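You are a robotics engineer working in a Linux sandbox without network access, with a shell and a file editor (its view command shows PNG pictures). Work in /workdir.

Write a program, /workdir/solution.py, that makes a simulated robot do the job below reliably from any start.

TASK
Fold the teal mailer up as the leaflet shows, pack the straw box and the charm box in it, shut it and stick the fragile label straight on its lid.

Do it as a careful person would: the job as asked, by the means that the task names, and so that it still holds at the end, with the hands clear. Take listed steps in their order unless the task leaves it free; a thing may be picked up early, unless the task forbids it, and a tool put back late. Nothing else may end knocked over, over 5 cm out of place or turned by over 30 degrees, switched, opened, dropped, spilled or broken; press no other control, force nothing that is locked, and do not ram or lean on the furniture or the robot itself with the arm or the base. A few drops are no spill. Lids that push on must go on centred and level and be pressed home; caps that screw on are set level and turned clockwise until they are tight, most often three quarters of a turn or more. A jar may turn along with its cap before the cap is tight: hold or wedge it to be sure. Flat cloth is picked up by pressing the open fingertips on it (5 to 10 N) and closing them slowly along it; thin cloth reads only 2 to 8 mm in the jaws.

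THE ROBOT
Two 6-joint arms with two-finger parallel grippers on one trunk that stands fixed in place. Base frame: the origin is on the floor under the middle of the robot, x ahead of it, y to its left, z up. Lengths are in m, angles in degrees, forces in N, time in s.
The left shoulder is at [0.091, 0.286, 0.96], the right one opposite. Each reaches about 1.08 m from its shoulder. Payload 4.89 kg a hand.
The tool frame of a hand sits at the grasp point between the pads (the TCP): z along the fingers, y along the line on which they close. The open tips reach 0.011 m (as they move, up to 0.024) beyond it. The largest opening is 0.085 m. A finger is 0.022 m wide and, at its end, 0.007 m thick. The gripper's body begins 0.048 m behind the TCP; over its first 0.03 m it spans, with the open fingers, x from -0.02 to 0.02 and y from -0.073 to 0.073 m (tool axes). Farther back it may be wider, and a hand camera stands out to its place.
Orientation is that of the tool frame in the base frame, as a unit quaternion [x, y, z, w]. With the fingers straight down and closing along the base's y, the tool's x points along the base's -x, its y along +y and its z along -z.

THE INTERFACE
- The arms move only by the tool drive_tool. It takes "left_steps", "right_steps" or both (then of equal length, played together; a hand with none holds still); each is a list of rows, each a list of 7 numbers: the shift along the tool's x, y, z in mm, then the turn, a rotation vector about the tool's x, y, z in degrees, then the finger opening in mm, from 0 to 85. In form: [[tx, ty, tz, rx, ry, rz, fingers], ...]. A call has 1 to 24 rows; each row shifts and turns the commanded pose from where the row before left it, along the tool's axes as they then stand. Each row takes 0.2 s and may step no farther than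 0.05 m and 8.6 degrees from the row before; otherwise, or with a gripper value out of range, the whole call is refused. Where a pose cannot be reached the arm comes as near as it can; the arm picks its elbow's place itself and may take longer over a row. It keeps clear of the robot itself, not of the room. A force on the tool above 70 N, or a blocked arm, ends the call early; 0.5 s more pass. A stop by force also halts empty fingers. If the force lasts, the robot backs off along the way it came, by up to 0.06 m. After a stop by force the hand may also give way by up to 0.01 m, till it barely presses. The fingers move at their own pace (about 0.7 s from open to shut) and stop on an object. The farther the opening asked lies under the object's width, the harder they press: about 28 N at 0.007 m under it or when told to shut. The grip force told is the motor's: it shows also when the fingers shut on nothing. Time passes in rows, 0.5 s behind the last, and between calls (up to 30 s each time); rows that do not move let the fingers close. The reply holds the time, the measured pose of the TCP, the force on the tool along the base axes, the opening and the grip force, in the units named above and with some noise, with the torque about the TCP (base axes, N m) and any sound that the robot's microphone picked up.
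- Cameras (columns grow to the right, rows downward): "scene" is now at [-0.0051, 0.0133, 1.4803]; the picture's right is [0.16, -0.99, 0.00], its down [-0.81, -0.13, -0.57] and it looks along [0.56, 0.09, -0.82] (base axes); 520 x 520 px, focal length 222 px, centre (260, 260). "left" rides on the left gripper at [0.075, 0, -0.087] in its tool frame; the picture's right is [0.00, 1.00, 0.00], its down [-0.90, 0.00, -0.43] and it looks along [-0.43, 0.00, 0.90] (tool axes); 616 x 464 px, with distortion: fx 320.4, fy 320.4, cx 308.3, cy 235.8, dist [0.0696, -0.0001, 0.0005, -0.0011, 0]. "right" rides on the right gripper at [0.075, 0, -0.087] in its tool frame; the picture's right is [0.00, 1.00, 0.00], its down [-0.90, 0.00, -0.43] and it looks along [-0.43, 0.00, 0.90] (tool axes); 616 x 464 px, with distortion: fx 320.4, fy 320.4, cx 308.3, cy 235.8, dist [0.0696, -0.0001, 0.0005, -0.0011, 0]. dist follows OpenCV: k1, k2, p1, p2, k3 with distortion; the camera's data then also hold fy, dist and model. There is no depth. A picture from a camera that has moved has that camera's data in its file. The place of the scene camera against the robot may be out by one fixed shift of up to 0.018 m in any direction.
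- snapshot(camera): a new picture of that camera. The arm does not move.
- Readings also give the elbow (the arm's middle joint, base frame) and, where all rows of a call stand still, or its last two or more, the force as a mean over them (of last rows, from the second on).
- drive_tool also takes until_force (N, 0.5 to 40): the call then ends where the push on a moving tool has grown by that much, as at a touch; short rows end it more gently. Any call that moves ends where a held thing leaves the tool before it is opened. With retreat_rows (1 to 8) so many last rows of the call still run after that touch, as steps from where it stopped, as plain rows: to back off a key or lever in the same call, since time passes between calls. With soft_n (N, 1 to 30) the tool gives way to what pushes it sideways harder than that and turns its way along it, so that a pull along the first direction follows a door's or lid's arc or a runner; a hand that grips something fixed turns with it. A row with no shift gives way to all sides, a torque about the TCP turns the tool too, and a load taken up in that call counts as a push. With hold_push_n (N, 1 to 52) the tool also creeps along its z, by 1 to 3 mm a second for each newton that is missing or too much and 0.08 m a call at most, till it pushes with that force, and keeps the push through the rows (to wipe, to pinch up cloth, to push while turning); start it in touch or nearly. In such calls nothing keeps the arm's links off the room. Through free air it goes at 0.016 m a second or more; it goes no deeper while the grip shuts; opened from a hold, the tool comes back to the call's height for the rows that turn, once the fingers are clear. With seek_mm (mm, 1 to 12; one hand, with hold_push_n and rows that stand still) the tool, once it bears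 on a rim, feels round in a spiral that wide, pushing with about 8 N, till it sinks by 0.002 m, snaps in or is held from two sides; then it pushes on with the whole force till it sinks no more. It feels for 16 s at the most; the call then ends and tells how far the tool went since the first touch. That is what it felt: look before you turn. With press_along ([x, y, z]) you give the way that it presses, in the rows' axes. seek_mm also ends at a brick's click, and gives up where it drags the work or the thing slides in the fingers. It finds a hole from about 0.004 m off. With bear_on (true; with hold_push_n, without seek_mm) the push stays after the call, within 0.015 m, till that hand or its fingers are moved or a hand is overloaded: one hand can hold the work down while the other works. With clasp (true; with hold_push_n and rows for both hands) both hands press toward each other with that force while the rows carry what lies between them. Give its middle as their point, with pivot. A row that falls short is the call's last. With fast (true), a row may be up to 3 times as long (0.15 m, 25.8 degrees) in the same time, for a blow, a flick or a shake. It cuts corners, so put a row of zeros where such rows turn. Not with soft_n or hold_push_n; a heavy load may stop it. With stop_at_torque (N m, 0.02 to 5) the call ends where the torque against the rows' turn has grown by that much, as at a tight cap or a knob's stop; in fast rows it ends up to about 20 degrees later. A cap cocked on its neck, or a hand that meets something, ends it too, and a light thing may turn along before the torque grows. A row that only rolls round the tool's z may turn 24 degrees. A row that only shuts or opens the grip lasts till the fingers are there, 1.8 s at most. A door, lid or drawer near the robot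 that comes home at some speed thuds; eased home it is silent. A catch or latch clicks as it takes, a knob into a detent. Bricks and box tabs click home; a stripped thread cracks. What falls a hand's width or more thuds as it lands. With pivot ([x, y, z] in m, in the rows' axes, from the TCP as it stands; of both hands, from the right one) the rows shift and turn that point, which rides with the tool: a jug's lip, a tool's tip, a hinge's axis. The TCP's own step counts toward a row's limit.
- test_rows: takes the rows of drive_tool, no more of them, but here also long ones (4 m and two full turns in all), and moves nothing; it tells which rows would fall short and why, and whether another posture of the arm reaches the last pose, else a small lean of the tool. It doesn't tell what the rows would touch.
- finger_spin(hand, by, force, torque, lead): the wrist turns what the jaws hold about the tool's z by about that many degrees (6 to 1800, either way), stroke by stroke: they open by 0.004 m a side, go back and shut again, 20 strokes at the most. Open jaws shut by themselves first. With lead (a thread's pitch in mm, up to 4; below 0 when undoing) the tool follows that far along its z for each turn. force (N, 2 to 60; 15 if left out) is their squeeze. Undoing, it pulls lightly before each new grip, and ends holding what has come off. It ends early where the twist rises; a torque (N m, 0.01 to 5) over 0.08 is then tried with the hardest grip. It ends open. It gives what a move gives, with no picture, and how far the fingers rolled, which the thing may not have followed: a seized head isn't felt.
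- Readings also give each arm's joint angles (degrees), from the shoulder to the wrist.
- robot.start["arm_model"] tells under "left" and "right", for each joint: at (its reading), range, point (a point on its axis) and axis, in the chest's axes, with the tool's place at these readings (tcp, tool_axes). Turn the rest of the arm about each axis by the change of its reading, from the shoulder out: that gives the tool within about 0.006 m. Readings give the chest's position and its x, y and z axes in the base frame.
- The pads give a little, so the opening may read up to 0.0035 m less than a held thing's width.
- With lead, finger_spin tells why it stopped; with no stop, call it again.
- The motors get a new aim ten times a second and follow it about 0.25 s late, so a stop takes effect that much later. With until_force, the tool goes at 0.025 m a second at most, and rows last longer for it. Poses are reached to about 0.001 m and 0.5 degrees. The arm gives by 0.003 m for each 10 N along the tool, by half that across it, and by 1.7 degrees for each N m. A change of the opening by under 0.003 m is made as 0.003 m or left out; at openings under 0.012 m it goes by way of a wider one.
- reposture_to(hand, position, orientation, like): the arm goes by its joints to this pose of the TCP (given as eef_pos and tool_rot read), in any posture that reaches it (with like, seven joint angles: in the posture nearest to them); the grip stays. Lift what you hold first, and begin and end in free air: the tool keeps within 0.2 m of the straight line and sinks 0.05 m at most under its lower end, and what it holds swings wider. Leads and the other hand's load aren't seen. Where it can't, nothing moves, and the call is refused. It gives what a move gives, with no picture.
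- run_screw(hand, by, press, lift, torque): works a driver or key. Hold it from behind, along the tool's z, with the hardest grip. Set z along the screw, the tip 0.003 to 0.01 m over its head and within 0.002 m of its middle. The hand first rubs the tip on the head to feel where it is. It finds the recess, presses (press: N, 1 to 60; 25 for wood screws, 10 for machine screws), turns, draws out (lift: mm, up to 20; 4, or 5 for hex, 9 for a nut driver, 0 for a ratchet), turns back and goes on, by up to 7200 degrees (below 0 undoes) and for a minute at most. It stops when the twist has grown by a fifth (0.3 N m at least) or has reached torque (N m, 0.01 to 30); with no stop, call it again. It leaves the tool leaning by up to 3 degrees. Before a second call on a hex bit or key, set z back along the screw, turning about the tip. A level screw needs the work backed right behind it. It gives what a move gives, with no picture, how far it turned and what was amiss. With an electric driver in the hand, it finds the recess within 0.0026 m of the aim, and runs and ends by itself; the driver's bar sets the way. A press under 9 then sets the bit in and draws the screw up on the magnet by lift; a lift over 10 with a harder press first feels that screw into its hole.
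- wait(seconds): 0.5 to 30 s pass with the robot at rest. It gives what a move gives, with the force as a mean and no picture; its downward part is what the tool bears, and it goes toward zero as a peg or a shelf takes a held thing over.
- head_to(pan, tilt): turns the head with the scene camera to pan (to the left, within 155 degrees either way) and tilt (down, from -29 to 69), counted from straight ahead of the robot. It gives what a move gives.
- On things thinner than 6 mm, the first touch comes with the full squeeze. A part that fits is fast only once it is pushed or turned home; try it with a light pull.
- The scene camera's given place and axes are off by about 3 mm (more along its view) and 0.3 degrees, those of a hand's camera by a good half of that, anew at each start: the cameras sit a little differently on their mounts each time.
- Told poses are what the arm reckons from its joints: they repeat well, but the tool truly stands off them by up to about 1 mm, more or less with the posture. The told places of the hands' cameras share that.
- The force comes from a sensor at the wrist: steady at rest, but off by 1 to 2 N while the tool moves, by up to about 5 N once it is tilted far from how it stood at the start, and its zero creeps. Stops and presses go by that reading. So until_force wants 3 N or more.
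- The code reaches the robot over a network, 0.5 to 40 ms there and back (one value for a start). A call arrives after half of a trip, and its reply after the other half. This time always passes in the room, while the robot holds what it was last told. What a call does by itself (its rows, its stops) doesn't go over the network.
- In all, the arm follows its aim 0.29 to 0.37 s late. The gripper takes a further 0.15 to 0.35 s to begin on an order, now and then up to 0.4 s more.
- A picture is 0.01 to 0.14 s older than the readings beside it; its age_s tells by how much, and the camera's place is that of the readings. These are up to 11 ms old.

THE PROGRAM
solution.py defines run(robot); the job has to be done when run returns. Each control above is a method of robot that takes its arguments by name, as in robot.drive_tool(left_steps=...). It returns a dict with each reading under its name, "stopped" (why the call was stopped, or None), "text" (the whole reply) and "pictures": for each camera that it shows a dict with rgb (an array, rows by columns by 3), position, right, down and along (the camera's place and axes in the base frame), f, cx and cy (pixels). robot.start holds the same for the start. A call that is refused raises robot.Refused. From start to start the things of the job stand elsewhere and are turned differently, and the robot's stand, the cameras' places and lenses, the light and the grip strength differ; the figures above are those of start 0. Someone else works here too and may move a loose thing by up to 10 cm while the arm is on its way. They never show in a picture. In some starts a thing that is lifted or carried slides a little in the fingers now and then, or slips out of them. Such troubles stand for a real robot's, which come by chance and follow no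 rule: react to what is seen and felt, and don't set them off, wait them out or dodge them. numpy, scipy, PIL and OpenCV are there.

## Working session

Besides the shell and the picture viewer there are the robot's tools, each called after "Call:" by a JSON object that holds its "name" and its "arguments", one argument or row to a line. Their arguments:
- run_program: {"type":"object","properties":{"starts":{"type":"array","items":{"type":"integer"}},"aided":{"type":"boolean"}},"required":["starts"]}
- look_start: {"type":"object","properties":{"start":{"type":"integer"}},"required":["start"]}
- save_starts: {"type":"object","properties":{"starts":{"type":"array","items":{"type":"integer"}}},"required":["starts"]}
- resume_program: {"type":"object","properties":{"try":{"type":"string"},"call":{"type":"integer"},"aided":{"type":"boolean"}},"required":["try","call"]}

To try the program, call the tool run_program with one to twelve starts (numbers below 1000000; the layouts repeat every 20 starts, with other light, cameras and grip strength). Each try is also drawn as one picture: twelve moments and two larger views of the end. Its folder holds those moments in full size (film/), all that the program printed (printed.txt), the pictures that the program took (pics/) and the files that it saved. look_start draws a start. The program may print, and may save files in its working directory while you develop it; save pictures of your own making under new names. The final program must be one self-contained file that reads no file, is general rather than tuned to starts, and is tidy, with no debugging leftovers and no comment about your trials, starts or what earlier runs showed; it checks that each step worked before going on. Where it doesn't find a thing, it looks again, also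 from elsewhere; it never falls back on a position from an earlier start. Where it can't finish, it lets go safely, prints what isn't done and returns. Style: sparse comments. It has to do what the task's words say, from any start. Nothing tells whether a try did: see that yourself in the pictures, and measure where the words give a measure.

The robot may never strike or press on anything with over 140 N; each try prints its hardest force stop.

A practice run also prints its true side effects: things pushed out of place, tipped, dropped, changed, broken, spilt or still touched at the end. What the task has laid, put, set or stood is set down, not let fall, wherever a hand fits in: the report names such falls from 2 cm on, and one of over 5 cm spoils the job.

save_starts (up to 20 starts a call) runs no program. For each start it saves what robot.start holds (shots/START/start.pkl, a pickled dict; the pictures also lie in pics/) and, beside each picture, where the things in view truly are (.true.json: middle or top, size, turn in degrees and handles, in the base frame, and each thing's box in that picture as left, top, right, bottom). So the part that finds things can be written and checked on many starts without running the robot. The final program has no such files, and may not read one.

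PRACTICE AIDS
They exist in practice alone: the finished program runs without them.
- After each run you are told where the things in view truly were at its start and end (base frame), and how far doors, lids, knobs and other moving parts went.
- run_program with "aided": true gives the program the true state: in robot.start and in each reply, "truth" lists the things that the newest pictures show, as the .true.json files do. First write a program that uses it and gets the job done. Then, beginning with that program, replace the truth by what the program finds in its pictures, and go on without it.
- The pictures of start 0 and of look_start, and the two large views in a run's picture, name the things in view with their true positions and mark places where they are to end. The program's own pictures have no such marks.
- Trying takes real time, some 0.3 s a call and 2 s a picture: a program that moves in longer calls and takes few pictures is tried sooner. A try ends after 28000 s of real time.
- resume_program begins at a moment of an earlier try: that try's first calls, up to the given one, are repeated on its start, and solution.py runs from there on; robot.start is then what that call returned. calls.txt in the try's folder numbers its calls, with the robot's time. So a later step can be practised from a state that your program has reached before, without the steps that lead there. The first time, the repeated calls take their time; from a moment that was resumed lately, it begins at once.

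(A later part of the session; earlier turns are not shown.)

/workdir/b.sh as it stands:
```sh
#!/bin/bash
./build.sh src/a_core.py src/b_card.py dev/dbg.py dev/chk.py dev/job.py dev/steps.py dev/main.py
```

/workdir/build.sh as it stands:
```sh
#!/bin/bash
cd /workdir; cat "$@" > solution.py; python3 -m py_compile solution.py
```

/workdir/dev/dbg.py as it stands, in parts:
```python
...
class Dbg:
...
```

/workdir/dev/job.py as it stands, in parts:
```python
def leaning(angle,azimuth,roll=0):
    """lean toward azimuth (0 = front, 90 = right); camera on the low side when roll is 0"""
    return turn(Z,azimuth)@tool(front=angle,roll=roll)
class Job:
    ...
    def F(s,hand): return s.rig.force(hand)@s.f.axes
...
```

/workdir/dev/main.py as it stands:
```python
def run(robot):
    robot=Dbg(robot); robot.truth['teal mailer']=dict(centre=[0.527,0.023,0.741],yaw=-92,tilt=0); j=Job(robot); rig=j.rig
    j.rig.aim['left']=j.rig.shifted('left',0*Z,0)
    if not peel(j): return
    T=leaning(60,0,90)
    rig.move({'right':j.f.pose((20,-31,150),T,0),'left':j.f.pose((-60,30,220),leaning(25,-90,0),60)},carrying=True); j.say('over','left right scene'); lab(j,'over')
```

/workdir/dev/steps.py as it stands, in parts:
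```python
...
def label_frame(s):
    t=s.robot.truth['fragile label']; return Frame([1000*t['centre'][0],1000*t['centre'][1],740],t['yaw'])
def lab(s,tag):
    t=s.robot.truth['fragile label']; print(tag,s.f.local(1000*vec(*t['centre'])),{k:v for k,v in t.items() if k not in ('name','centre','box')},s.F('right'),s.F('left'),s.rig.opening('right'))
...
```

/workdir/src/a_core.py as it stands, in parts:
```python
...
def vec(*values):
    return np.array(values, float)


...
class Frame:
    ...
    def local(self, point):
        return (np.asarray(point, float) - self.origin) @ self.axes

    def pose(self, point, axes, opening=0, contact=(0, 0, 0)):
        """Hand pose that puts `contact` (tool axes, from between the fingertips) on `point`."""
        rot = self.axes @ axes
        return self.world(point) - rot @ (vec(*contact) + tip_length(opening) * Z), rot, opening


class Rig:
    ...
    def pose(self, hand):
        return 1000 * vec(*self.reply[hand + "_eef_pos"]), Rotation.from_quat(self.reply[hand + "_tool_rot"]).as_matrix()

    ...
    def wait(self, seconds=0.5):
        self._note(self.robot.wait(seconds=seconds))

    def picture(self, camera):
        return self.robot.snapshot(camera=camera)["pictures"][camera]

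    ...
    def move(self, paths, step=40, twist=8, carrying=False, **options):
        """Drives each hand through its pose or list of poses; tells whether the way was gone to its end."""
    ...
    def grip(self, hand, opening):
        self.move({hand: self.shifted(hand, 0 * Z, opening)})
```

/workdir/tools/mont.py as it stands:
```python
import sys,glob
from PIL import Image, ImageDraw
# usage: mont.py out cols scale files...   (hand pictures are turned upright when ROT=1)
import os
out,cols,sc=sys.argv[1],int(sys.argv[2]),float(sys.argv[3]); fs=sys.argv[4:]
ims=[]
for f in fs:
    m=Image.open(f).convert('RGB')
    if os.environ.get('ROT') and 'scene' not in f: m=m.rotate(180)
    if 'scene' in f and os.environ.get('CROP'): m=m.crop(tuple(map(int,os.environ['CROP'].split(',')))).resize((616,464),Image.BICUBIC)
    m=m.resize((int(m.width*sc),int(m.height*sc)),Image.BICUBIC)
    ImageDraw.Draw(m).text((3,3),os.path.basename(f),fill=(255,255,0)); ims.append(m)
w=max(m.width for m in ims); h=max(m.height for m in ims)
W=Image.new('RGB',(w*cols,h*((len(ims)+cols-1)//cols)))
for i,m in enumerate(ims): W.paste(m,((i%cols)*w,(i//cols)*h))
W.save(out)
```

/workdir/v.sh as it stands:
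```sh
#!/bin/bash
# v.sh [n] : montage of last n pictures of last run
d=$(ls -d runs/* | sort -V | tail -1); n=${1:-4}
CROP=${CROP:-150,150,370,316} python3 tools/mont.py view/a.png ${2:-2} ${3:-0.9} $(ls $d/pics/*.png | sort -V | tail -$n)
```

Call:
{"name": "resume_program", "arguments": {
  "try": "043_start10",
  "call": 286,
  "aided": true
}}

```text
start 10: the program ran to its end; ended at 569 s after 19 calls; force stops 0; side effects: order label is still touched; picture: runs/048_start10/film.png
truly, at the start (base frame, m): teal mailer middle [0.615, 0.034, 0.741], turned -86.0 degrees; straw box middle [0.575, 0.396, 0.749], turned -69.0 degrees; teal mailer inside top [0.619, 0.034, 0.743], turned -86.0 degrees; charm box middle [0.681, 0.387, 0.75], turned -96.0 degrees; fragile label middle [0.612, -0.296, 0.815], turned -103.0 degrees; teal mailer right front ear middle [0.528, -0.108, 0.741], turned to -0.0 degrees (shut 90.0, open 0.0); teal mailer right wall top middle [0.629, -0.142, 0.741], turned to 0.0 degrees (shut 90.0, open 0.0); teal mailer right outer wall middle [0.626, -0.107, 0.741], turned to 0.0 degrees (shut 90.0, open 0.0); teal mailer right inner wall middle [0.631, -0.178, 0.741], turned to 0.0 degrees (shut 90.0, open 0.0); label feeder middle [0.649, -0.305, 0.777], turned -103.0 degrees; teal mailer front wall middle [0.517, 0.026, 0.741], turned to 0.0 degrees (shut 90.0, open 0.0); teal mailer right back ear middle [0.723, -0.093, 0.741], turned to 0.0 degrees (shut 90.0, open 0.0); teal mailer left front ear middle [0.507, 0.161, 0.741], turned to -0.0 degrees (shut 90.0, open 0.0); teal mailer left inner wall middle [0.599, 0.246, 0.741], turned to 0.0 degrees (shut 90.0, open 0.0); teal mailer left wall top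 middle [0.602, 0.21, 0.741], turned to 0.0 degrees (shut 90.0, open 0.0); teal mailer left outer wall middle [0.604, 0.175, 0.741], turned to 0.0 degrees (shut 90.0, open 0.0)
truly, at the end (base frame, m): fragile label middle [0.625, -0.299, 0.843], turned -103.0 degrees; label feeder middle [0.656, -0.307, 0.787], turned -103.0 degrees; teal mailer left wall top middle [0.53, 0.128, 0.807], turned to 80.1 degrees (shut 90.0, open 0.0); teal mailer left outer wall middle [0.53, 0.131, 0.774], turned to 89.7 degrees (shut 90.0, open 0.0); teal mailer left inner wall middle [0.53, 0.124, 0.776], turned to 99.1 degrees (shut 90.0, open 0.0); teal mailer right wall top middle [0.523, -0.082, 0.806], turned to 91.1 degrees (shut 90.0, open 0.0); teal mailer right outer wall middle [0.523, -0.086, 0.774], turned to 89.6 degrees (shut 90.0, open 0.0); teal mailer right inner wall middle [0.523, -0.078, 0.774], turned to 88.3 degrees (shut 90.0, open 0.0); teal mailer lid middle [0.527, 0.023, 0.804], turned to 91.1 degrees (shut 90.0, open 0.0); teal mailer front wall middle [0.46, 0.025, 0.774], turned to 89.5 degrees (shut 90.0, open 0.0); teal mailer tuck flap middle [0.463, 0.025, 0.773], turned to 88.5 degrees (shut 90.0, open 0.0); striped cloth middle [0.777, -0.515, 0.761], its own corners [[0.883, -0.501, 0.753], [0.85, -0.593, 0.741], [0.772, -0.566, 0.788], [0.714, -0.419, 0.741]], 25% lying open
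truly, parts that move: teal mailer right front ear turns from 90 (shut) to 0 (open) degrees: -0 at the start, -0 to -0 on the way, -0 at the end; teal mailer right wall top turns from 90 (shut) to 0 (open) degrees: 0 at the start, 0 to 91.1 on the way, 91.1 at the end; teal mailer right outer wall turns from 90 (shut) to 0 (open) degrees: 0 at the start, 0 to 89.6 on the way, 89.6 at the end; teal mailer right inner wall turns from 90 (shut) to 0 (open) degrees: 0 at the start, 0 to 88.3 on the way, 88.3 at the end; teal mailer front wall turns from 90 (shut) to 0 (open) degrees: 0 at the start, 0 to 89.5 on the way, 89.5 at the end; teal mailer right back ear turns from 90 (shut) to 0 (open) degrees: 0 at the start, 0 to 0 on the way, 0 at the end; teal mailer left front ear turns from 90 (shut) to 0 (open) degrees: -0 at the start, -0 to -0 on the way, -0 at the end; teal mailer left inner wall turns from 90 (shut) to 0 (open) degrees: 0 at the start, 0 to 99.1 on the way, 99.1 at the end
before [316.   95.7  75. ] {'size': [0.09, 0.09, 0.0], 'yaw': -103.0, 'tilt': 0, 'foot_top_z': [0.814, 0.816]} [-1.8  0.1  6. ] [ 0.4 -0.3  0.2] 29.6
pinched [316.   95.7  82. ] {'size': [0.09, 0.09, 0.0], 'yaw': -103.0, 'tilt': 0, 'foot_top_z': [0.814, 0.83]} [-0.5  4.2 11.6] [ 0.3 -0.5  0.1] 0.4
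(0, 55) [316.   95.7  87. ] {'size': [0.09, 0.09, 0.0], 'yaw': -103.0, 'tilt': 0, 'foot_top_z': [0.814, 0.839]} [-1.4  5.4 13.5] [ 0.2 -0.2  0.3] 0.8
(0, 80) [316.   95.7  90. ] {'size': [0.09, 0.09, 0.0], 'yaw': -103.0, 'tilt': 0, 'foot_top_z': [0.814, 0.845]} [ 1.8 12.2  5.6] [ 0.3 -0.1 -0.1] 0.8
(2, 80) [316.   95.7  90. ] {'size': [0.09, 0.09, 0.0], 'yaw': -103.0, 'tilt': 0, 'foot_top_z': [0.814, 0.845]} [1.1 8.3 0.3] [0.1 0.  0.2] 0.4
(6, 80) [316.   95.7  90. ] {'size': [0.09, 0.09, 0.0], 'yaw': -103.0, 'tilt': 0, 'foot_top_z': [0.814, 0.845]} [ 1.   2.1 -3.1] [ 0.5 -0.2  0. ] 0.4
(12, 80) [316.   96.7  92. ] {'size': [0.09, 0.09, 0.0], 'yaw': -103.0, 'tilt': 1, 'foot_top_z': [0.816, 0.847]} [-0.8 -6.4 -6. ] [0.4 0.  0.1] 0.8
(22, 80) [316.9  99.7  95. ] {'size': [0.09, 0.09, 0.0], 'yaw': -103.0, 'tilt': 3, 'foot_top_z': [0.818, 0.852]} [-1.4 -5.2 -5.6] [0.4 0.1 0.1] 1.6
(35, 80) [318.6 108.8 103. ] {'size': [0.09, 0.09, 0.0], 'yaw': -103.0, 'tilt': 10, 'foot_top_z': [0.823, 0.863]} [-0.6 -1.8 -8.4] [0.4 0.  0.1] 0.4
```

```bash
cd /workdir && CROP=130,80,340,260 ./v.sh 8 4 1.1
```

```text
(no output)
```

View /workdir/view/a.png

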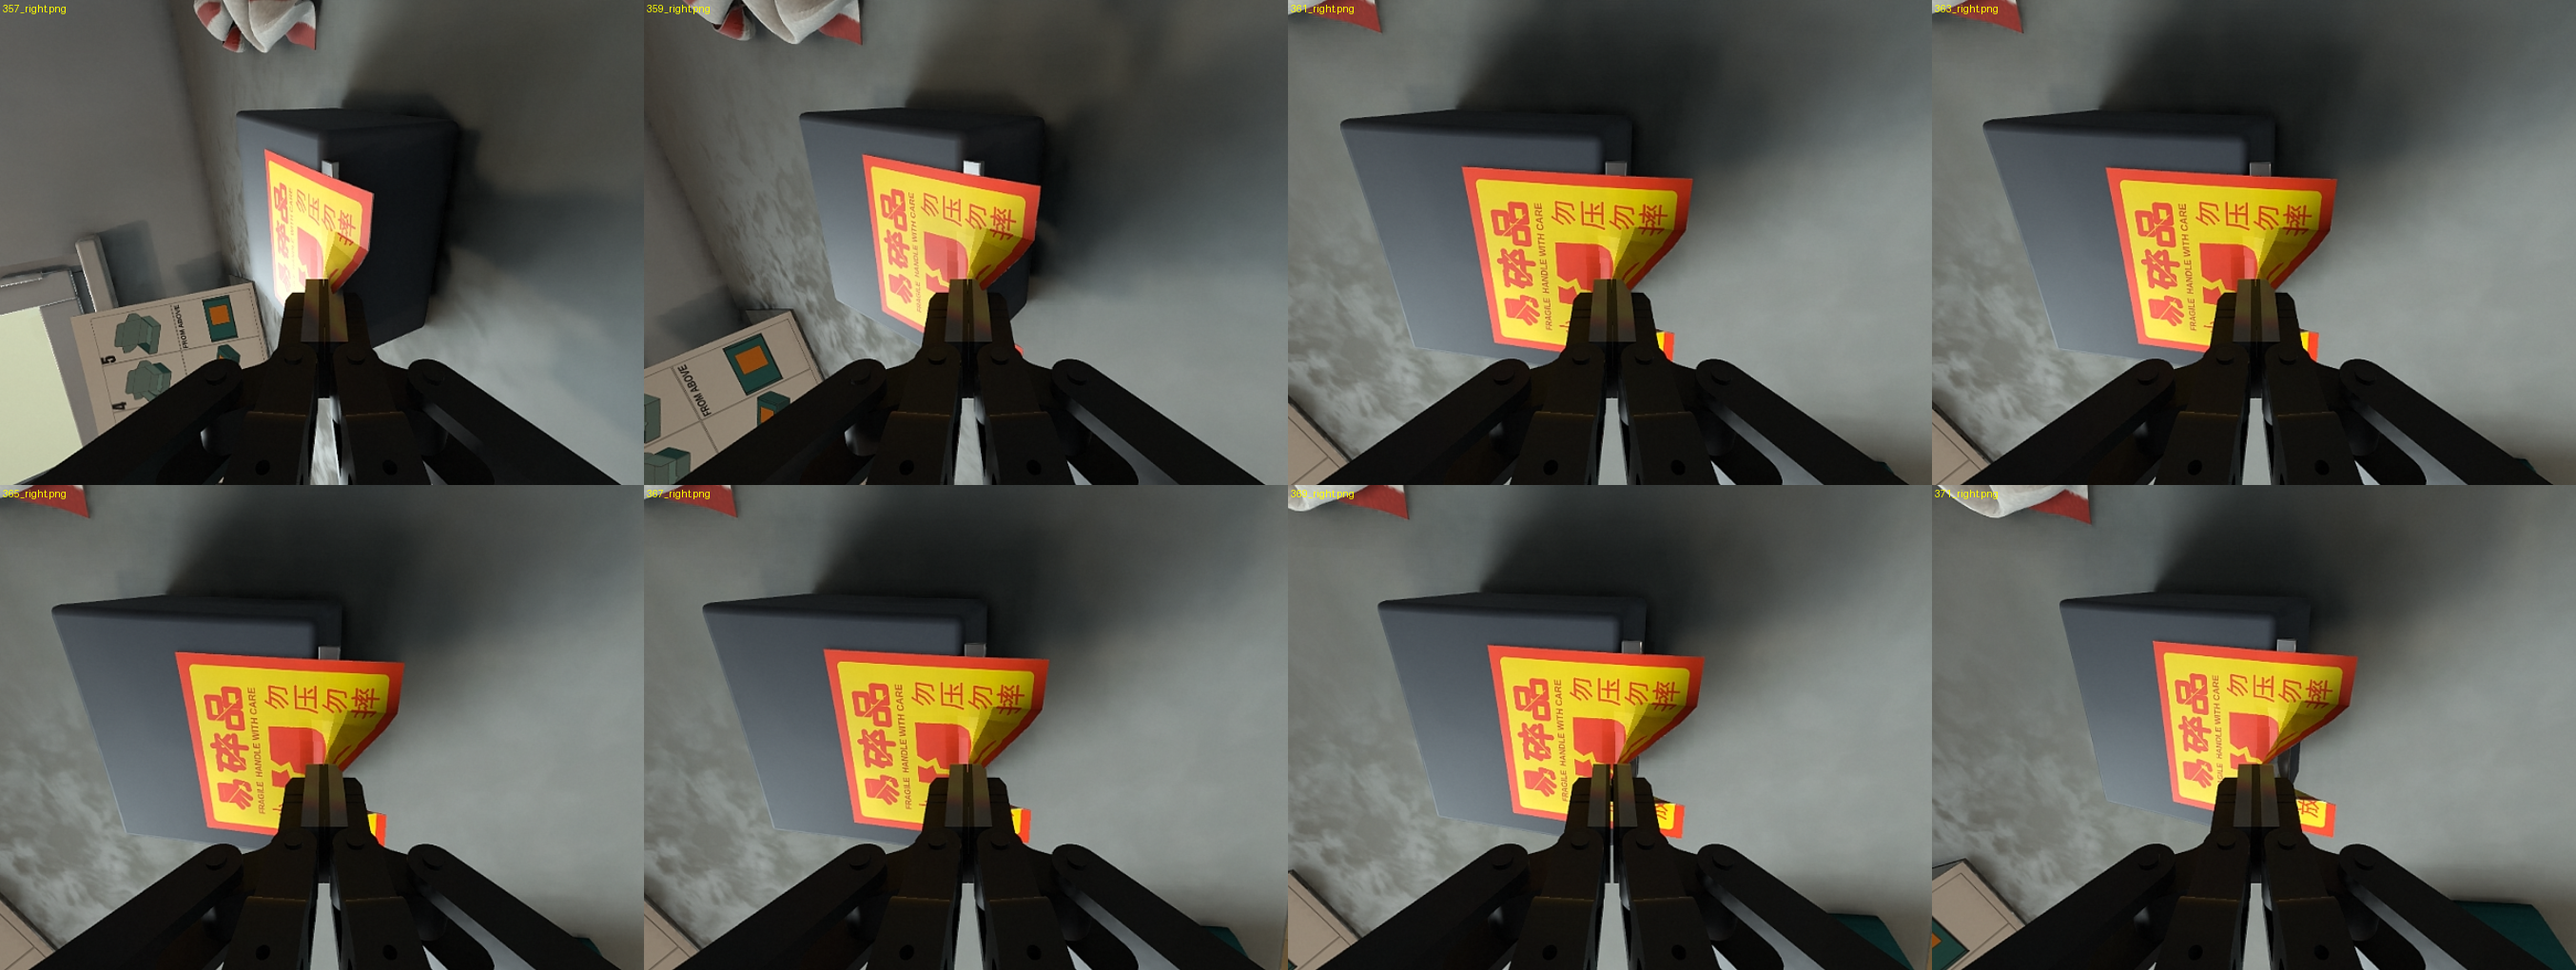

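```bash
cd /workdir; cat >> dev/steps.py <<'EOF'
def peel(s):
    h='right'; f=label_frame(s); rig=s.rig
    def at(t,o=0,out=0,d=(0,0,0)):
        T=leaning(90-t,0,90); return f.pose(vec(0,-15,76.3)+d-(18+out)*T[:,2],T,o)
    rig.move({h:[f.pose((0,-70,170),leaning(20,0,90),42),at(25,42,50),at(25,42,25)]}); rig.move({h:at(25,42)},step=10); lab(s,'before')
    for o in (30,20,12,0): rig.move({h:at(25,o)}); lab(s,'o%d'%o)
    rig.grip(h,0); rig.picture(h); lab(s,'pinched'); rig.wait(3)
    def free(): return np.linalg.norm(vec(*s.robot.truth['fragile label']['centre'])-s.robot.truth['label feeder']['centre']-rel)>0.005
    rel=vec(*s.robot.truth['fragile label']['centre'])-s.robot.truth['label feeder']['centre']
    for d in ((0,0,2),(0,0,4),(0,0,6),(0,0,8),(0,0,1),(0,-2,0),(0,-4,0),(0,-6,0),(0,-10,0)):
        rig.move({h:at(25,0,0,d)},step=2,carrying=True); rig.wait(2); rig.picture(h); lab(s,str(d)); print('   feeder',s.robot.truth['label feeder']['centre'])
        if free(): break
    else: return False
    rig.move({h:at(25,0,0,(0,-30,60))},step=8,carrying=True); rig.picture(h); lab(s,'up')
    return True
EOF
./b.sh
```

```text
(no output)
```

Call:
{"name": "resume_program", "arguments": {
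  "try": "043_start10",
  "call": 286,
  "aided": true
}}

```text
start 10: the program ran to its end; ended at 597 s after 36 calls; force stops 0; side effects: order label is still touched; picture: runs/049_start10/film.png
truly, at the start (base frame, m): teal mailer middle [0.615, 0.034, 0.741], turned -86.0 degrees; straw box middle [0.575, 0.396, 0.749], turned -69.0 degrees; teal mailer inside top [0.619, 0.034, 0.743], turned -86.0 degrees; charm box middle [0.681, 0.387, 0.75], turned -96.0 degrees; fragile label middle [0.612, -0.296, 0.815], turned -103.0 degrees; teal mailer right front ear middle [0.528, -0.108, 0.741], turned to -0.0 degrees (shut 90.0, open 0.0); teal mailer right wall top middle [0.629, -0.142, 0.741], turned to 0.0 degrees (shut 90.0, open 0.0); teal mailer right outer wall middle [0.626, -0.107, 0.741], turned to 0.0 degrees (shut 90.0, open 0.0); teal mailer right inner wall middle [0.631, -0.178, 0.741], turned to 0.0 degrees (shut 90.0, open 0.0); label feeder middle [0.649, -0.305, 0.777], turned -103.0 degrees; teal mailer front wall middle [0.517, 0.026, 0.741], turned to 0.0 degrees (shut 90.0, open 0.0); teal mailer right back ear middle [0.723, -0.093, 0.741], turned to 0.0 degrees (shut 90.0, open 0.0); teal mailer left front ear middle [0.507, 0.161, 0.741], turned to -0.0 degrees (shut 90.0, open 0.0); teal mailer left inner wall middle [0.599, 0.246, 0.741], turned to 0.0 degrees (shut 90.0, open 0.0); teal mailer left wall top middle [0.602, 0.21, 0.741], turned to 0.0 degrees (shut 90.0, open 0.0); teal mailer left outer wall middle [0.604, 0.175, 0.741], turned to 0.0 degrees (shut 90.0, open 0.0)
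truly, at the end (base frame, m): fragile label middle [0.608, -0.295, 0.821], turned -103.0 degrees; label feeder middle [0.645, -0.304, 0.777], turned -103.0 degrees; teal mailer left wall top middle [0.53, 0.128, 0.807], turned to 80.1 degrees (shut 90.0, open 0.0); teal mailer right wall top middle [0.523, -0.082, 0.806], turned to 91.1 degrees (shut 90.0, open 0.0); teal mailer right outer wall middle [0.523, -0.086, 0.774], turned to 89.6 degrees (shut 90.0, open 0.0); teal mailer right inner wall middle [0.523, -0.078, 0.774], turned to 88.3 degrees (shut 90.0, open 0.0); teal mailer left outer wall middle [0.53, 0.131, 0.774], turned to 89.7 degrees (shut 90.0, open 0.0); teal mailer left inner wall middle [0.53, 0.124, 0.776], turned to 99.1 degrees (shut 90.0, open 0.0); teal mailer lid middle [0.527, 0.023, 0.804], turned to 91.1 degrees (shut 90.0, open 0.0); teal mailer front wall middle [0.46, 0.025, 0.774], turned to 89.5 degrees (shut 90.0, open 0.0); teal mailer tuck flap middle [0.463, 0.025, 0.773], turned to 88.5 degrees (shut 90.0, open 0.0); striped cloth middle [0.777, -0.515, 0.761], its own corners [[0.883, -0.501, 0.753], [0.85, -0.593, 0.741], [0.772, -0.566, 0.788], [0.714, -0.419, 0.741]], 25% lying open
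truly, parts that move: teal mailer right front ear turns from 90 (shut) to 0 (open) degrees: -0 at the start, -0 to -0 on the way, -0 at the end; teal mailer right wall top turns from 90 (shut) to 0 (open) degrees: 0 at the start, 0 to 91.1 on the way, 91.1 at the end; teal mailer right outer wall turns from 90 (shut) to 0 (open) degrees: 0 at the start, 0 to 89.6 on the way, 89.6 at the end; teal mailer right inner wall turns from 90 (shut) to 0 (open) degrees: 0 at the start, 0 to 88.3 on the way, 88.3 at the end; teal mailer front wall turns from 90 (shut) to 0 (open) degrees: 0 at the start, 0 to 89.5 on the way, 89.5 at the end; teal mailer right back ear turns from 90 (shut) to 0 (open) degrees: 0 at the start, 0 to 0 on the way, 0 at the end; teal mailer left front ear turns from 90 (shut) to 0 (open) degrees: -0 at the start, -0 to -0 on the way, -0 at the end; teal mailer left inner wall turns from 90 (shut) to 0 (open) degrees: 0 at the start, 0 to 99.1 on the way, 99.1 at the end
 'tilt': 0, 'foot_top_z': [0.814, 0.816]} [-2.4 -0.3  6.1] [ 0.3 -0.8  0.4] 41.6
o30 [316.   95.7  75. ] {'size': [0.09, 0.09, 0.0], 'yaw': -103.0, 'tilt': 0, 'foot_top_z': [0.814, 0.816]} [-2.9 -0.4  5.7] [ 0.8 -0.7  0.4] 29.6
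o20 [316.   95.7  77. ] {'size': [0.09, 0.09, 0.0], 'yaw': -103.0, 'tilt': 0, 'foot_top_z': [0.814, 0.82]} [-2.1 -0.2  5.4] [ 0.6 -0.3  0.2] 19.599999999999998
o12 [316.   95.7  79. ] {'size': [0.09, 0.09, 0.0], 'yaw': -103.0, 'tilt': 0, 'foot_top_z': [0.814, 0.824]} [-2.4 -0.1  5.5] [ 0.4 -0.8  0.8] 12.0
o0 [316.   95.7  81. ] {'size': [0.09, 0.09, 0.0], 'yaw': -103.0, 'tilt': 0, 'foot_top_z': [0.814, 0.829]} [-3.2 -0.8  5.4] [ 0.5 -0.9  0.2] 0.4
pinched [316.   95.7  81. ] {'size': [0.09, 0.09, 0.0], 'yaw': -103.0, 'tilt': 0, 'foot_top_z': [0.814, 0.829]} [-2.  -0.2  5.7] [ 0.6 -0.9  0.4] 0.4
(0, 0, 2) [316.   95.7  82. ] {'size': [0.09, 0.09, 0.0], 'yaw': -103.0, 'tilt': 0, 'foot_top_z': [0.814, 0.829]} [-2.7 -0.6  1.6] [ 0.3 -0.7  0.3] 0.4
   feeder [0.649, -0.305, 0.777]
(0, 0, 4) [316.   95.7  83. ] {'size': [0.09, 0.09, 0.0], 'yaw': -103.0, 'tilt': 0, 'foot_top_z': [0.814, 0.831]} [-3.6 -1.4 -2.2] [ 0.8 -1.   0.6] 0.8
   feeder [0.649, -0.305, 0.778]
(0, 0, 6) [316.   96.7  84. ] {'size': [0.09, 0.09, 0.0], 'yaw': -103.0, 'tilt': 1, 'foot_top_z': [0.816, 0.832]} [-3.5  1.2 -6.2] [ 0.5 -0.7  0.3] 1.2
   feeder [0.649, -0.305, 0.778]
(0, 0, 8) [317.   96.7  85. ] {'size': [0.09, 0.09, 0.0], 'yaw': -103.0, 'tilt': 1, 'foot_top_z': [0.816, 0.834]} [-3.2  2.4 -7.7] [ 0.7 -0.8  0.3] 1.2
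   feeder [0.649, -0.305, 0.779]
(0, 0, 1) [316.1  94.7  82. ] {'size': [0.09, 0.09, 0.0], 'yaw': -103.0, 'tilt': 0, 'foot_top_z': [0.814, 0.829]} [-3.8 -3.1  1.6] [ 0.8 -0.9  0.4] 0.4
   feeder [0.648, -0.305, 0.777]
(0, -2, 0) [316.1  94.7  81. ] {'size': [0.09, 0.09, 0.0], 'yaw': -103.0, 'tilt': 0, 'foot_top_z': [0.814, 0.829]} [-4.7  2.   4.3] [ 0.6 -0.5  0.3] 0.4
   feeder [0.648, -0.305, 0.777]
(0, -4, 0) [316.1  94.7  81. ] {'size': [0.09, 0.09, 0.0], 'yaw': -103.0, 'tilt': 0, 'foot_top_z': [0.814, 0.828]} [-2.7  8.7  5. ] [ 0.8 -0.7  0.6] 0.4
   feeder [0.648, -0.305, 0.777]
(0, -6, 0) [316.1  94.7  81. ] {'size': [0.09, 0.09, 0.0], 'yaw': -103.0, 'tilt': 0, 'foot_top_z': [0.814, 0.828]} [-2.7 10.9  3.1] [ 0.6 -0.5  0.6] 0.4
   feeder [0.648, -0.305, 0.777]
(0, -10, 0) [315.2  91.6  81. ] {'size': [0.09, 0.09, 0.0], 'yaw': -103.0, 'tilt': 0, 'foot_top_z': [0.814, 0.828]} [-0.5 15.2  3.2] [ 0.7 -0.9  0.7] 0.4
   feeder [0.645, -0.304, 0.777]
```

```bash
cd /workdir; cat > dev/main.py <<'EOF'
def run(robot):
    robot=Dbg(robot); j=Job(robot); rig=j.rig; s=j
    h='right'; f=label_frame(s); s.f=f
    mode={-103:'corner'}.get(round(f.yaw),'other'); print(f.yaw,mode)
    rel=lambda: vec(*robot.truth['fragile label']['centre'])-robot.truth['label feeder']['centre']
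    r0=np.linalg.norm(rel()[:2])
    def show(tag):
        rig.picture(h); t=robot.truth['fragile label']
        print(tag,f.local(1000*vec(*t['centre'])),t['tilt'],t['foot_top_z'],'feeder',f.local(1000*vec(*robot.truth['label feeder']['centre'])),robot.truth['label feeder'].get('tilt'),s.F(h)-zero,rig.reply['right_moment'])
    x=33 if mode=='corner' else 0
    def at(t,o=0,out=0,d=(0,0,0)):
        T=leaning(90-t,0,90); return f.pose(vec(x,-15,76.3)+d-(18+out)*T[:,2],T,o)
    rig.move({h:[f.pose((0,-70,250),leaning(20,0,90),42),at(25,42,60),at(25,42,25)]}); rig.move({h:at(25,42)},step=10); rig.wait(); zero=s.F(h)
    for o in (20,12,0): rig.move({h:at(25,o)}); show('o%d'%o)
    if mode=='corner':
        for d in ((0,0,3),(0,0,6),(0,0,10),(-4,2,16)): rig.move({h:at(25,0,0,d)},step=2,carrying=True); show(str(d))
    else:
        for d in ((0,0,3),(0,0,6),(0,0,0)): rig.move({h:at(25,0,0,d)},step=2,carrying=True); show(str(d))
        rig.move({h:[at(t) for t in range(30,121,6)]},carrying=True); show('120')
        for out in (3,6,10): rig.move({h:at(120,0,out)},step=2,carrying=True); show(str(out))
EOF
./b.sh; python3 - <<'EOF'
import json
for k in range(20):
    L=json.load(open(f'/workdir/shots/{k}/pics/000_scene.true.json'))['things']
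    print(k,[(t['centre'][:2],t['yaw']) for t in L if t['name']=='fragile label'],end='; ')
EOF
```

```text
0 [([0.782, -0.246], -106.0)]; 1 [([0.637, -0.301], -88.0)]; 2 [([0.786, -0.31], -91.0)]; 3 [([0.638, -0.398], -97.0)]; 4 [([0.678, -0.409], -104.0)]; 5 [([0.747, -0.333], -86.0)]; 6 [([0.578, -0.358], -76.0)]; 7 [([0.722, -0.41], -90.0)]; 8 [([0.724, -0.361], -66.0)]; 9 [([0.742, -0.39], -83.0)]; 10 [([0.612, -0.296], -103.0)]; 11 [([0.596, -0.451], -75.0)]; 12 [([0.673, -0.436], -77.0)]; 13 [([0.693, -0.417], -81.0)]; 14 [([0.695, -0.46], -101.0)]; 15 [([0.707, -0.349], -88.0)]; 16 [([0.714, -0.431], -93.0)]; 17 [([0.756, -0.328], -83.0)]; 18 [([0.726, -0.495], -64.0)]; 19 [([0.692, -0.36], -106.0)]; 
```

Call:
{"name": "run_program", "arguments": {
  "starts": [10,6],
  "aided": true
}}

```text
start 10: the program ran to its end; ended at 15 s after 17 calls; force stops 0; side effects: order label is still touched; order label does not stay where it was left; picture: runs/050_start10/film.png
truly, at the start (base frame, m): teal mailer middle [0.615, 0.034, 0.741], turned -86.0 degrees; straw box middle [0.575, 0.396, 0.749], turned -69.0 degrees; teal mailer inside top [0.619, 0.034, 0.743], turned -86.0 degrees; charm box middle [0.681, 0.387, 0.75], turned -96.0 degrees; fragile label middle [0.612, -0.296, 0.815], turned -103.0 degrees; teal mailer right front ear middle [0.528, -0.108, 0.741], turned to -0.0 degrees (shut 90.0, open 0.0); teal mailer right wall top middle [0.629, -0.142, 0.741], turned to 0.0 degrees (shut 90.0, open 0.0); teal mailer right outer wall middle [0.626, -0.107, 0.741], turned to 0.0 degrees (shut 90.0, open 0.0); teal mailer right inner wall middle [0.631, -0.178, 0.741], turned to 0.0 degrees (shut 90.0, open 0.0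); label feeder middle [0.649, -0.305, 0.777], turned -103.0 degrees; teal mailer front wall middle [0.517, 0.026, 0.741], turned to 0.0 degrees (shut 90.0, open 0.0); teal mailer right back ear middle [0.723, -0.093, 0.741], turned to 0.0 degrees (shut 90.0, open 0.0); teal mailer left front ear middle [0.507, 0.161, 0.741], turned to -0.0 degrees (shut 90.0, open 0.0); teal mailer left inner wall middle [0.599, 0.246, 0.741], turned to 0.0 degrees (shut 90.0, open 0.0); teal mailer left wall top middle [0.602, 0.21, 0.741], turned to 0.0 degrees (shut 90.0, open 0.0); teal mailer left outer wall middle [0.604, 0.175, 0.741], turned to 0.0 degrees (shut 90.0, open 0.0)
truly, at the end (base frame, m): teal mailer middle [0.615, 0.034, 0.741], turned -86.0 degrees; straw box middle [0.575, 0.396, 0.749], turned -69.0 degrees; teal mailer inside top [0.619, 0.034, 0.743], turned -86.0 degrees; charm box middle [0.681, 0.387, 0.75], turned -96.0 degrees; fragile label middle [0.619, -0.296, 0.83], turned -104.0 degrees; label feeder middle [0.65, -0.304, 0.782], turned -104.0 degrees; teal mailer right inner wall middle [0.631, -0.178, 0.741], turned to 0.0 degrees (shut 90.0, open 0.0); teal mailer right wall top middle [0.629, -0.142, 0.741], turned to 0.0 degrees (shut 90.0, open 0.0); teal mailer right front ear middle [0.528, -0.108, 0.741], turned to -0.0 degrees (shut 90.0, open 0.0); teal mailer right outer wall middle [0.626, -0.107, 0.741], turned to 0.0 degrees (shut 90.0, open 0.0); teal mailer right back ear middle [0.723, -0.093, 0.741], turned to 0.0 degrees (shut 90.0, open 0.0); striped cloth middle [0.777, -0.515, 0.761], its own corners [[0.883, -0.501, 0.753], [0.85, -0.593, 0.741], [0.772, -0.566, 0.788], [0.714, -0.419, 0.741]], 25% lying open; teal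 mailer left front ear middle [0.507, 0.161, 0.741], turned to -0.0 degrees (shut 90.0, open 0.0); teal mailer left inner wall middle [0.599, 0.246, 0.741], turned to 0.0 degrees (shut 90.0, open 0.0); teal mailer left wall top middle [0.602, 0.21, 0.741], turned to 0.0 degrees (shut 90.0, open 0.0); teal mailer left outer wall middle [0.604, 0.175, 0.741], turned to 0.0 degrees (shut 90.0, open 0.0)
truly, parts that move: teal mailer right front ear turns from 90 (shut) to 0 (open) degrees: -0 at the start, -0 to -0 on the way, -0 at the end; teal mailer right wall top turns from 90 (shut) to 0 (open) degrees: 0 at the start, 0 to 0 on the way, 0 at the end; teal mailer right outer wall turns from 90 (shut) to 0 (open) degrees: 0 at the start, 0 to 0 on the way, 0 at the end; teal mailer right inner wall turns from 90 (shut) to 0 (open) degrees: 0 at the start, 0 to 0 on the way, 0 at the end; teal mailer front wall turns from 90 (shut) to 0 (open) degrees: 0 at the start, 0 to 0 on the way, 0 at the end; teal mailer right back ear turns from 90 (shut) to 0 (open) degrees: 0 at the start, 0 to 0 on the way, 0 at the end; teal mailer left front ear turns from 90 (shut) to 0 (open) degrees: -0 at the start, -0 to -0 on the way, -0 at the end; teal mailer left inner wall turns from 90 (shut) to 0 (open) degrees: 0 at the start, 0 to 0 on the way, 0 at the end
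-103.0 corner
o20 [ 0.  0. 77.] 0 [0.814, 0.819] feeder [ 0.4 38.1 37. ] 0 [-0.5  0.2 -0.4] [0.01, 0.57, -0.3]
o12 [ 0.  0. 79.] 0 [0.814, 0.823] feeder [ 0.4 38.1 37. ] 0 [-0.5  0.3 -0.3] [0.02, 0.61, -0.31]
o0 [-0.2  1.  82. ] 0 [0.814, 0.829] feeder [ 0.4 38.1 37. ] 0 [-0.9 -0.7 -0.4] [0.01, 0.67, -0.32]
(0, 0, 3) [-0.2  1.  82. ] 0 [0.814, 0.83] feeder [ 0.4 38.1 37. ] 0 [-2.5 -0.3 -7.6] [-0.05, 0.99, -0.51]
(0, 0, 6) [ 0.3  3.1 84. ] 1 [0.816, 0.832] feeder [ 0.4 38.1 38. ] 1 [ -2.1   1.3 -12.2] [-0.03, 0.97, -0.43]
(0, 0, 10) [ 0.1  4.1 86. ] 2 [0.817, 0.836] feeder [ 0.2 39.1 40. ] 2 [ -1.4   5.3 -15.2] [-0.11, 1.02, -0.52]
(-4, 2, 16) [-1.6  6.8 90. ] 4 [0.819, 0.842] feeder [-0.8 38.8 42. ] 4 [  0.2   4.  -14.6] [-0.09, 0.98, -0.41]

start 6: the program ran to its end; ended at 32 s after 24 calls; force stops 0; side effects: none; picture: runs/050_start6/film.png
truly, at the start (base frame, m): teal mailer middle [0.547, -0.01, 0.741], turned -60.0 degrees; straw box middle [0.523, 0.354, 0.749], turned -92.0 degrees; teal mailer inside top [0.55, -0.008, 0.743], turned -60.0 degrees; charm box middle [0.628, 0.352, 0.75], turned -81.0 degrees; fragile label middle [0.578, -0.358, 0.815], turned -76.0 degrees; label feeder middle [0.615, -0.349, 0.777], turned -76.0 degrees; teal mailer right inner wall middle [0.652, -0.194, 0.741], turned to 0.0 degrees (shut 90.0, open 0.0); teal mailer right wall top middle [0.635, -0.163, 0.741], turned to 0.0 degrees (shut 90.0, open 0.0); teal mailer right outer wall middle [0.617, -0.132, 0.741], turned to 0.0 degrees (shut 90.0, open 0.0); teal mailer right back ear middle [0.699, -0.078, 0.741], turned to 0.0 degrees (shut 90.0, open 0.0); teal mailer left inner wall middle [0.441, 0.174, 0.741], turned to 0.0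 degrees (shut 90.0, open 0.0); teal mailer right front ear middle [0.529, -0.176, 0.741], turned to -0.0 degrees (shut 90.0, open 0.0); teal mailer left back ear middle [0.564, 0.156, 0.741], turned to 0.0 degrees (shut 90.0, open 0.0); teal mailer left wall top middle [0.458, 0.143, 0.741], turned to 0.0 degrees (shut 90.0, open 0.0); teal mailer left outer wall middle [0.476, 0.112, 0.741], turned to 0.0 degrees (shut 90.0, open 0.0); teal mailer left lid wing middle [0.658, 0.194, 0.741], turned to 0.0 degrees (shut 90.0, open 0.0)
truly, at the end (base frame, m): teal mailer middle [0.547, -0.01, 0.741], turned -60.0 degrees; straw box middle [0.523, 0.354, 0.749], turned -92.0 degrees; teal mailer inside top [0.55, -0.008, 0.743], turned -60.0 degrees; charm box middle [0.628, 0.352, 0.75], turned -81.0 degrees; fragile label middle [0.578, -0.358, 0.815], turned -76.0 degrees; label feeder middle [0.615, -0.349, 0.777], turned -76.0 degrees; teal mailer right front ear middle [0.529, -0.176, 0.741], turned to -0.0 degrees (shut 90.0, open 0.0); teal mailer right inner wall middle [0.652, -0.194, 0.741], turned to 0.0 degrees (shut 90.0, open 0.0); teal mailer right wall top middle [0.635, -0.163, 0.741], turned to 0.0 degrees (shut 90.0, open 0.0); teal mailer right outer wall middle [0.617, -0.132, 0.741], turned to 0.0 degrees (shut 90.0, open 0.0); striped cloth middle [0.727, -0.565, 0.761], its own corners [[0.833, -0.551, 0.753], [0.8, -0.643, 0.741], [0.722, -0.616, 0.788], [0.664, -0.469, 0.741]], 25% lying open; teal mailer left inner wall middle [0.441, 0.174, 0.741], turned to 0.0 degrees (shut 90.0, open 0.0); teal mailer left back ear middle [0.564, 0.156, 0.741], turned to 0.0 degrees (shut 90.0, open 0.0); teal mailer left wall top middle [0.458,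 0.143, 0.741], turned to 0.0 degrees (shut 90.0, open 0.0); teal mailer left outer wall middle [0.476, 0.112, 0.741], turned to 0.0 degrees (shut 90.0, open 0.0); teal mailer left lid wing middle [0.658, 0.194, 0.741], turned to 0.0 degrees (shut 90.0, open 0.0)
truly, parts that move: teal mailer right inner wall turns from 90 (shut) to 0 (open) degrees: 0 at the start, 0 to 0 on the way, 0 at the end; teal mailer right wall top turns from 90 (shut) to 0 (open) degrees: 0 at the start, 0 to 0 on the way, 0 at the end; teal mailer right outer wall turns from 90 (shut) to 0 (open) degrees: 0 at the start, 0 to 0 on the way, 0 at the end; teal mailer right back ear turns from 90 (shut) to 0 (open) degrees: 0 at the start, 0 to 0 on the way, 0 at the end; teal mailer left inner wall turns from 90 (shut) to 0 (open) degrees: 0 at the start, 0 to 0 on the way, 0 at the end; teal mailer right front ear turns from 90 (shut) to 0 (open) degrees: -0 at the start, -0 to -0 on the way, -0 at the end; teal mailer left back ear turns from 90 (shut) to 0 (open) degrees: 0 at the start, 0 to 0 on the way, 0 at the end; teal mailer left wall top turns from 90 (shut) to 0 (open) degrees: 0 at the start, 0 to 0 on the way, 0 at the end
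-76.0 other
   >> 1 right hand out of reach, approached as far as the arm can: row 18 (row 18: the arm would meet the robot's body; short by 0.012 m and 3.0 degrees)
   >> 2 right hand out of reach, approached as far as the arm can: row 1 (row 1: the arm would meet the robot's body; short by 0.009 m and 2.0 degrees)
   >> 4 right hand out of reach, approached as far as the arm can: row 1 (row 1: the arm would meet the robot's body; short by 0.032 m and 6.0 degrees)
o20 [ 0.  0. 75.] 0 [0.814, 0.816] feeder [ 0.2 38.1 37. ] 0 [ 0.   0.5 -0.4] [-0.02, 0.25, 0.05]
   >> 6 right hand out of reach, approached as far as the arm can: row 1 (row 1: the arm would meet the robot's body; short by 0.032 m and 6.0 degrees)
o12 [ 0.  0. 75.] 0 [0.814, 0.816] feeder [ 0.2 38.1 37. ] 0 [-0.   0.4 -0.3] [-0.03, 0.23, 0.03]
   >> 8 right hand out of reach, approached as far as the arm can: row 1 (row 1: the arm would meet the robot's body; short by 0.032 m and 6.0 degrees)
o0 [ 0.  0. 75.] 0 [0.814, 0.816] feeder [ 0.2 38.1 37. ] 0 [ 0.2  0.4 -0.4] [-0.01, 0.24, 0.06]
(0, 0, 3) [ 0.  0. 75.] 0 [0.814, 0.816] feeder [ 0.2 38.1 37. ] 0 [ 0.2  0.3 -0.4] [0.0, 0.22, 0.06]
(0, 0, 6) [ 0.  0. 75.] 0 [0.814, 0.816] feeder [ 0.2 38.1 37. ] 0 [ 0.3  0.5 -0.3] [0.01, 0.26, 0.07]
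(0, 0, 0) [ 0.  0. 75.] 0 [0.814, 0.816] feeder [ 0.2 38.1 37. ] 0 [-0.3  0.3 -0.4] [-0.04, 0.21, -0.01]
120 [ 0.  0. 75.] 0 [0.814, 0.816] feeder [ 0.2 38.1 37. ] 0 [-0.2  0.3 -5. ] [-0.11, 0.27, -0.01]
3 [ 0.  0. 75.] 0 [0.814, 0.816] feeder [ 0.2 38.1 37. ] 0 [-0.4  0.2 -5.5] [-0.15, 0.33, -0.01]
6 [ 0.  0. 75.] 0 [0.814, 0.816] feeder [ 0.2 38.1 37. ] 0 [ 0.1  0.2 -5.1] [-0.08, 0.3, -0.08]
10 [ 0.  0. 75.] 0 [0.814, 0.816] feeder [ 0.2 38.1 37. ] 0 [-0.1  0.8 -4.9] [-0.11, 0.32, -0.05]
```

```bash
cd /workdir && CROP=130,80,340,300 python3 tools/mont.py view/a.png 3 1.2 $(ls runs/050_start10/pics/*.png | sort -V | tail -7 | sed -n '1p;3p;7p'); ls runs/050_start10/ runs/050_start10/film; cat runs/050_start10/pics/$(ls runs/050_start10/pics | grep json | tail -1) | head -c 600
```

```text
runs/050_start10/:
calls.txt
film
film.png
pics
printed.txt
solution.py

runs/050_start10/film:
00_0s.png
01_0s.png
02_5s.png
03_5s.png
04_5s.png
05_5s.png
06_11s.png
07_11s.png
08_11s.png
09_11s.png
10_15s.png
11_15s.png
{"position": [0.4638, -0.3679, 0.8853], "right": [-0.4269, 0.0947, -0.8993], "down": [-0.1626, 0.9703, 0.1793], "along": [0.8895, 0.2228, -0.3987], "f": 320.4, "cx": 308.3, "cy": 235.8, "fy": 320.4, "dist": [0.0696, -0.0001, 0.0005, -0.0011, 0], "model": "radial", "age_s": 0.128}
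```

View /workdir/view/a.png

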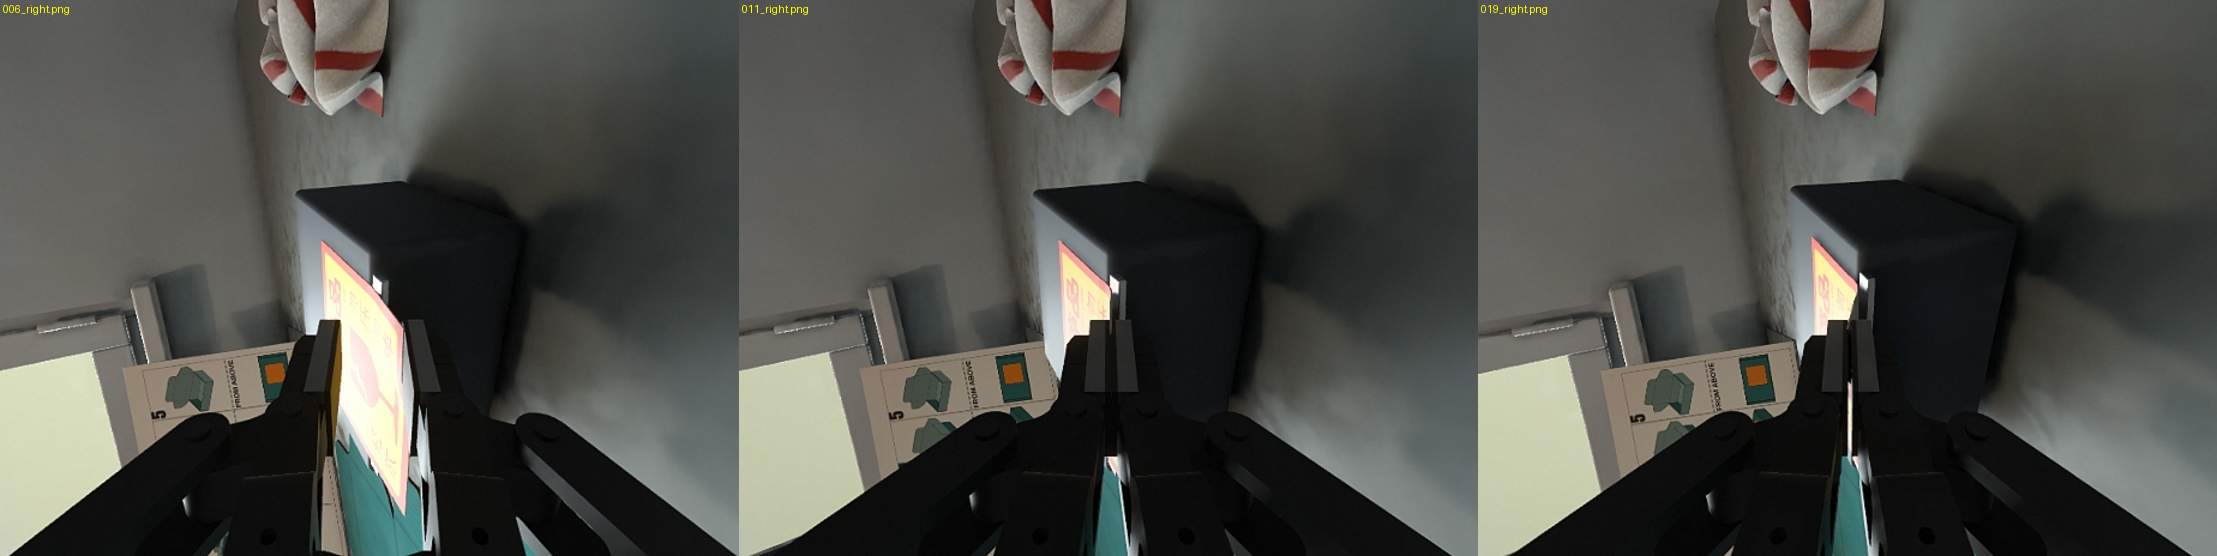

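```bash
cd /workdir; cat > dev/main.py <<'EOF'
def run(robot):
    robot=Dbg(robot); j=Job(robot); rig=j.rig; s=j
    h='right'; f=label_frame(s); s.f=f
    def show(tag):
        rig.picture(h); t=robot.truth['fragile label']; m=vec(*rig.reply['right_moment'])@f.axes
        print(tag,f.local(1000*vec(*t['centre'])),t['tilt'],t['foot_top_z'],'feeder',f.local(1000*vec(*robot.truth['label feeder']['centre'])),robot.truth['label feeder'].get('tilt'),s.F(h)-zero,np.round(100*(m-mz)))
    def at(t,o=0,out=0,d=(0,0,0),roll=0,yaw=0):
        T=leaning(90-t,yaw,90+roll); return f.pose(vec(0,-15,76.3)+d-(18+out)*T[:,2],T,o)
    rig.move({h:[f.pose((0,-70,250),leaning(20,0,90),42),at(25,42,60),at(25,42,25)]}); rig.move({h:at(25,42)},step=10); rig.wait(); zero=s.F(h); mz=vec(*rig.reply['right_moment'])@f.axes
    for o in (20,0): rig.move({h:at(25,o)})
    show('pinched')
    for r in (8,-8): rig.move({h:at(25,roll=r)},twist=2,carrying=True); show('roll %d'%r)
    rig.move({h:[at(t) for t in range(30,121,6)]},carrying=True); show('120')
    rig.move({h:at(120,0,6)},step=2,carrying=True); show('120 pull')
    rig.move({h:[at(t) for t in range(120,145,6)]},carrying=True); show('144')
    rig.move({h:at(144,0,7)},step=2,carrying=True); show('144 pull')
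    rig.move({h:[at(t) for t in range(144,59,-6)]},carrying=True); show('60')
    rig.move({h:at(60,0,0,(0,0,90))},step=100,fast=True,carrying=True); show('tug')
EOF
./b.sh
```

```text
(no output)
```

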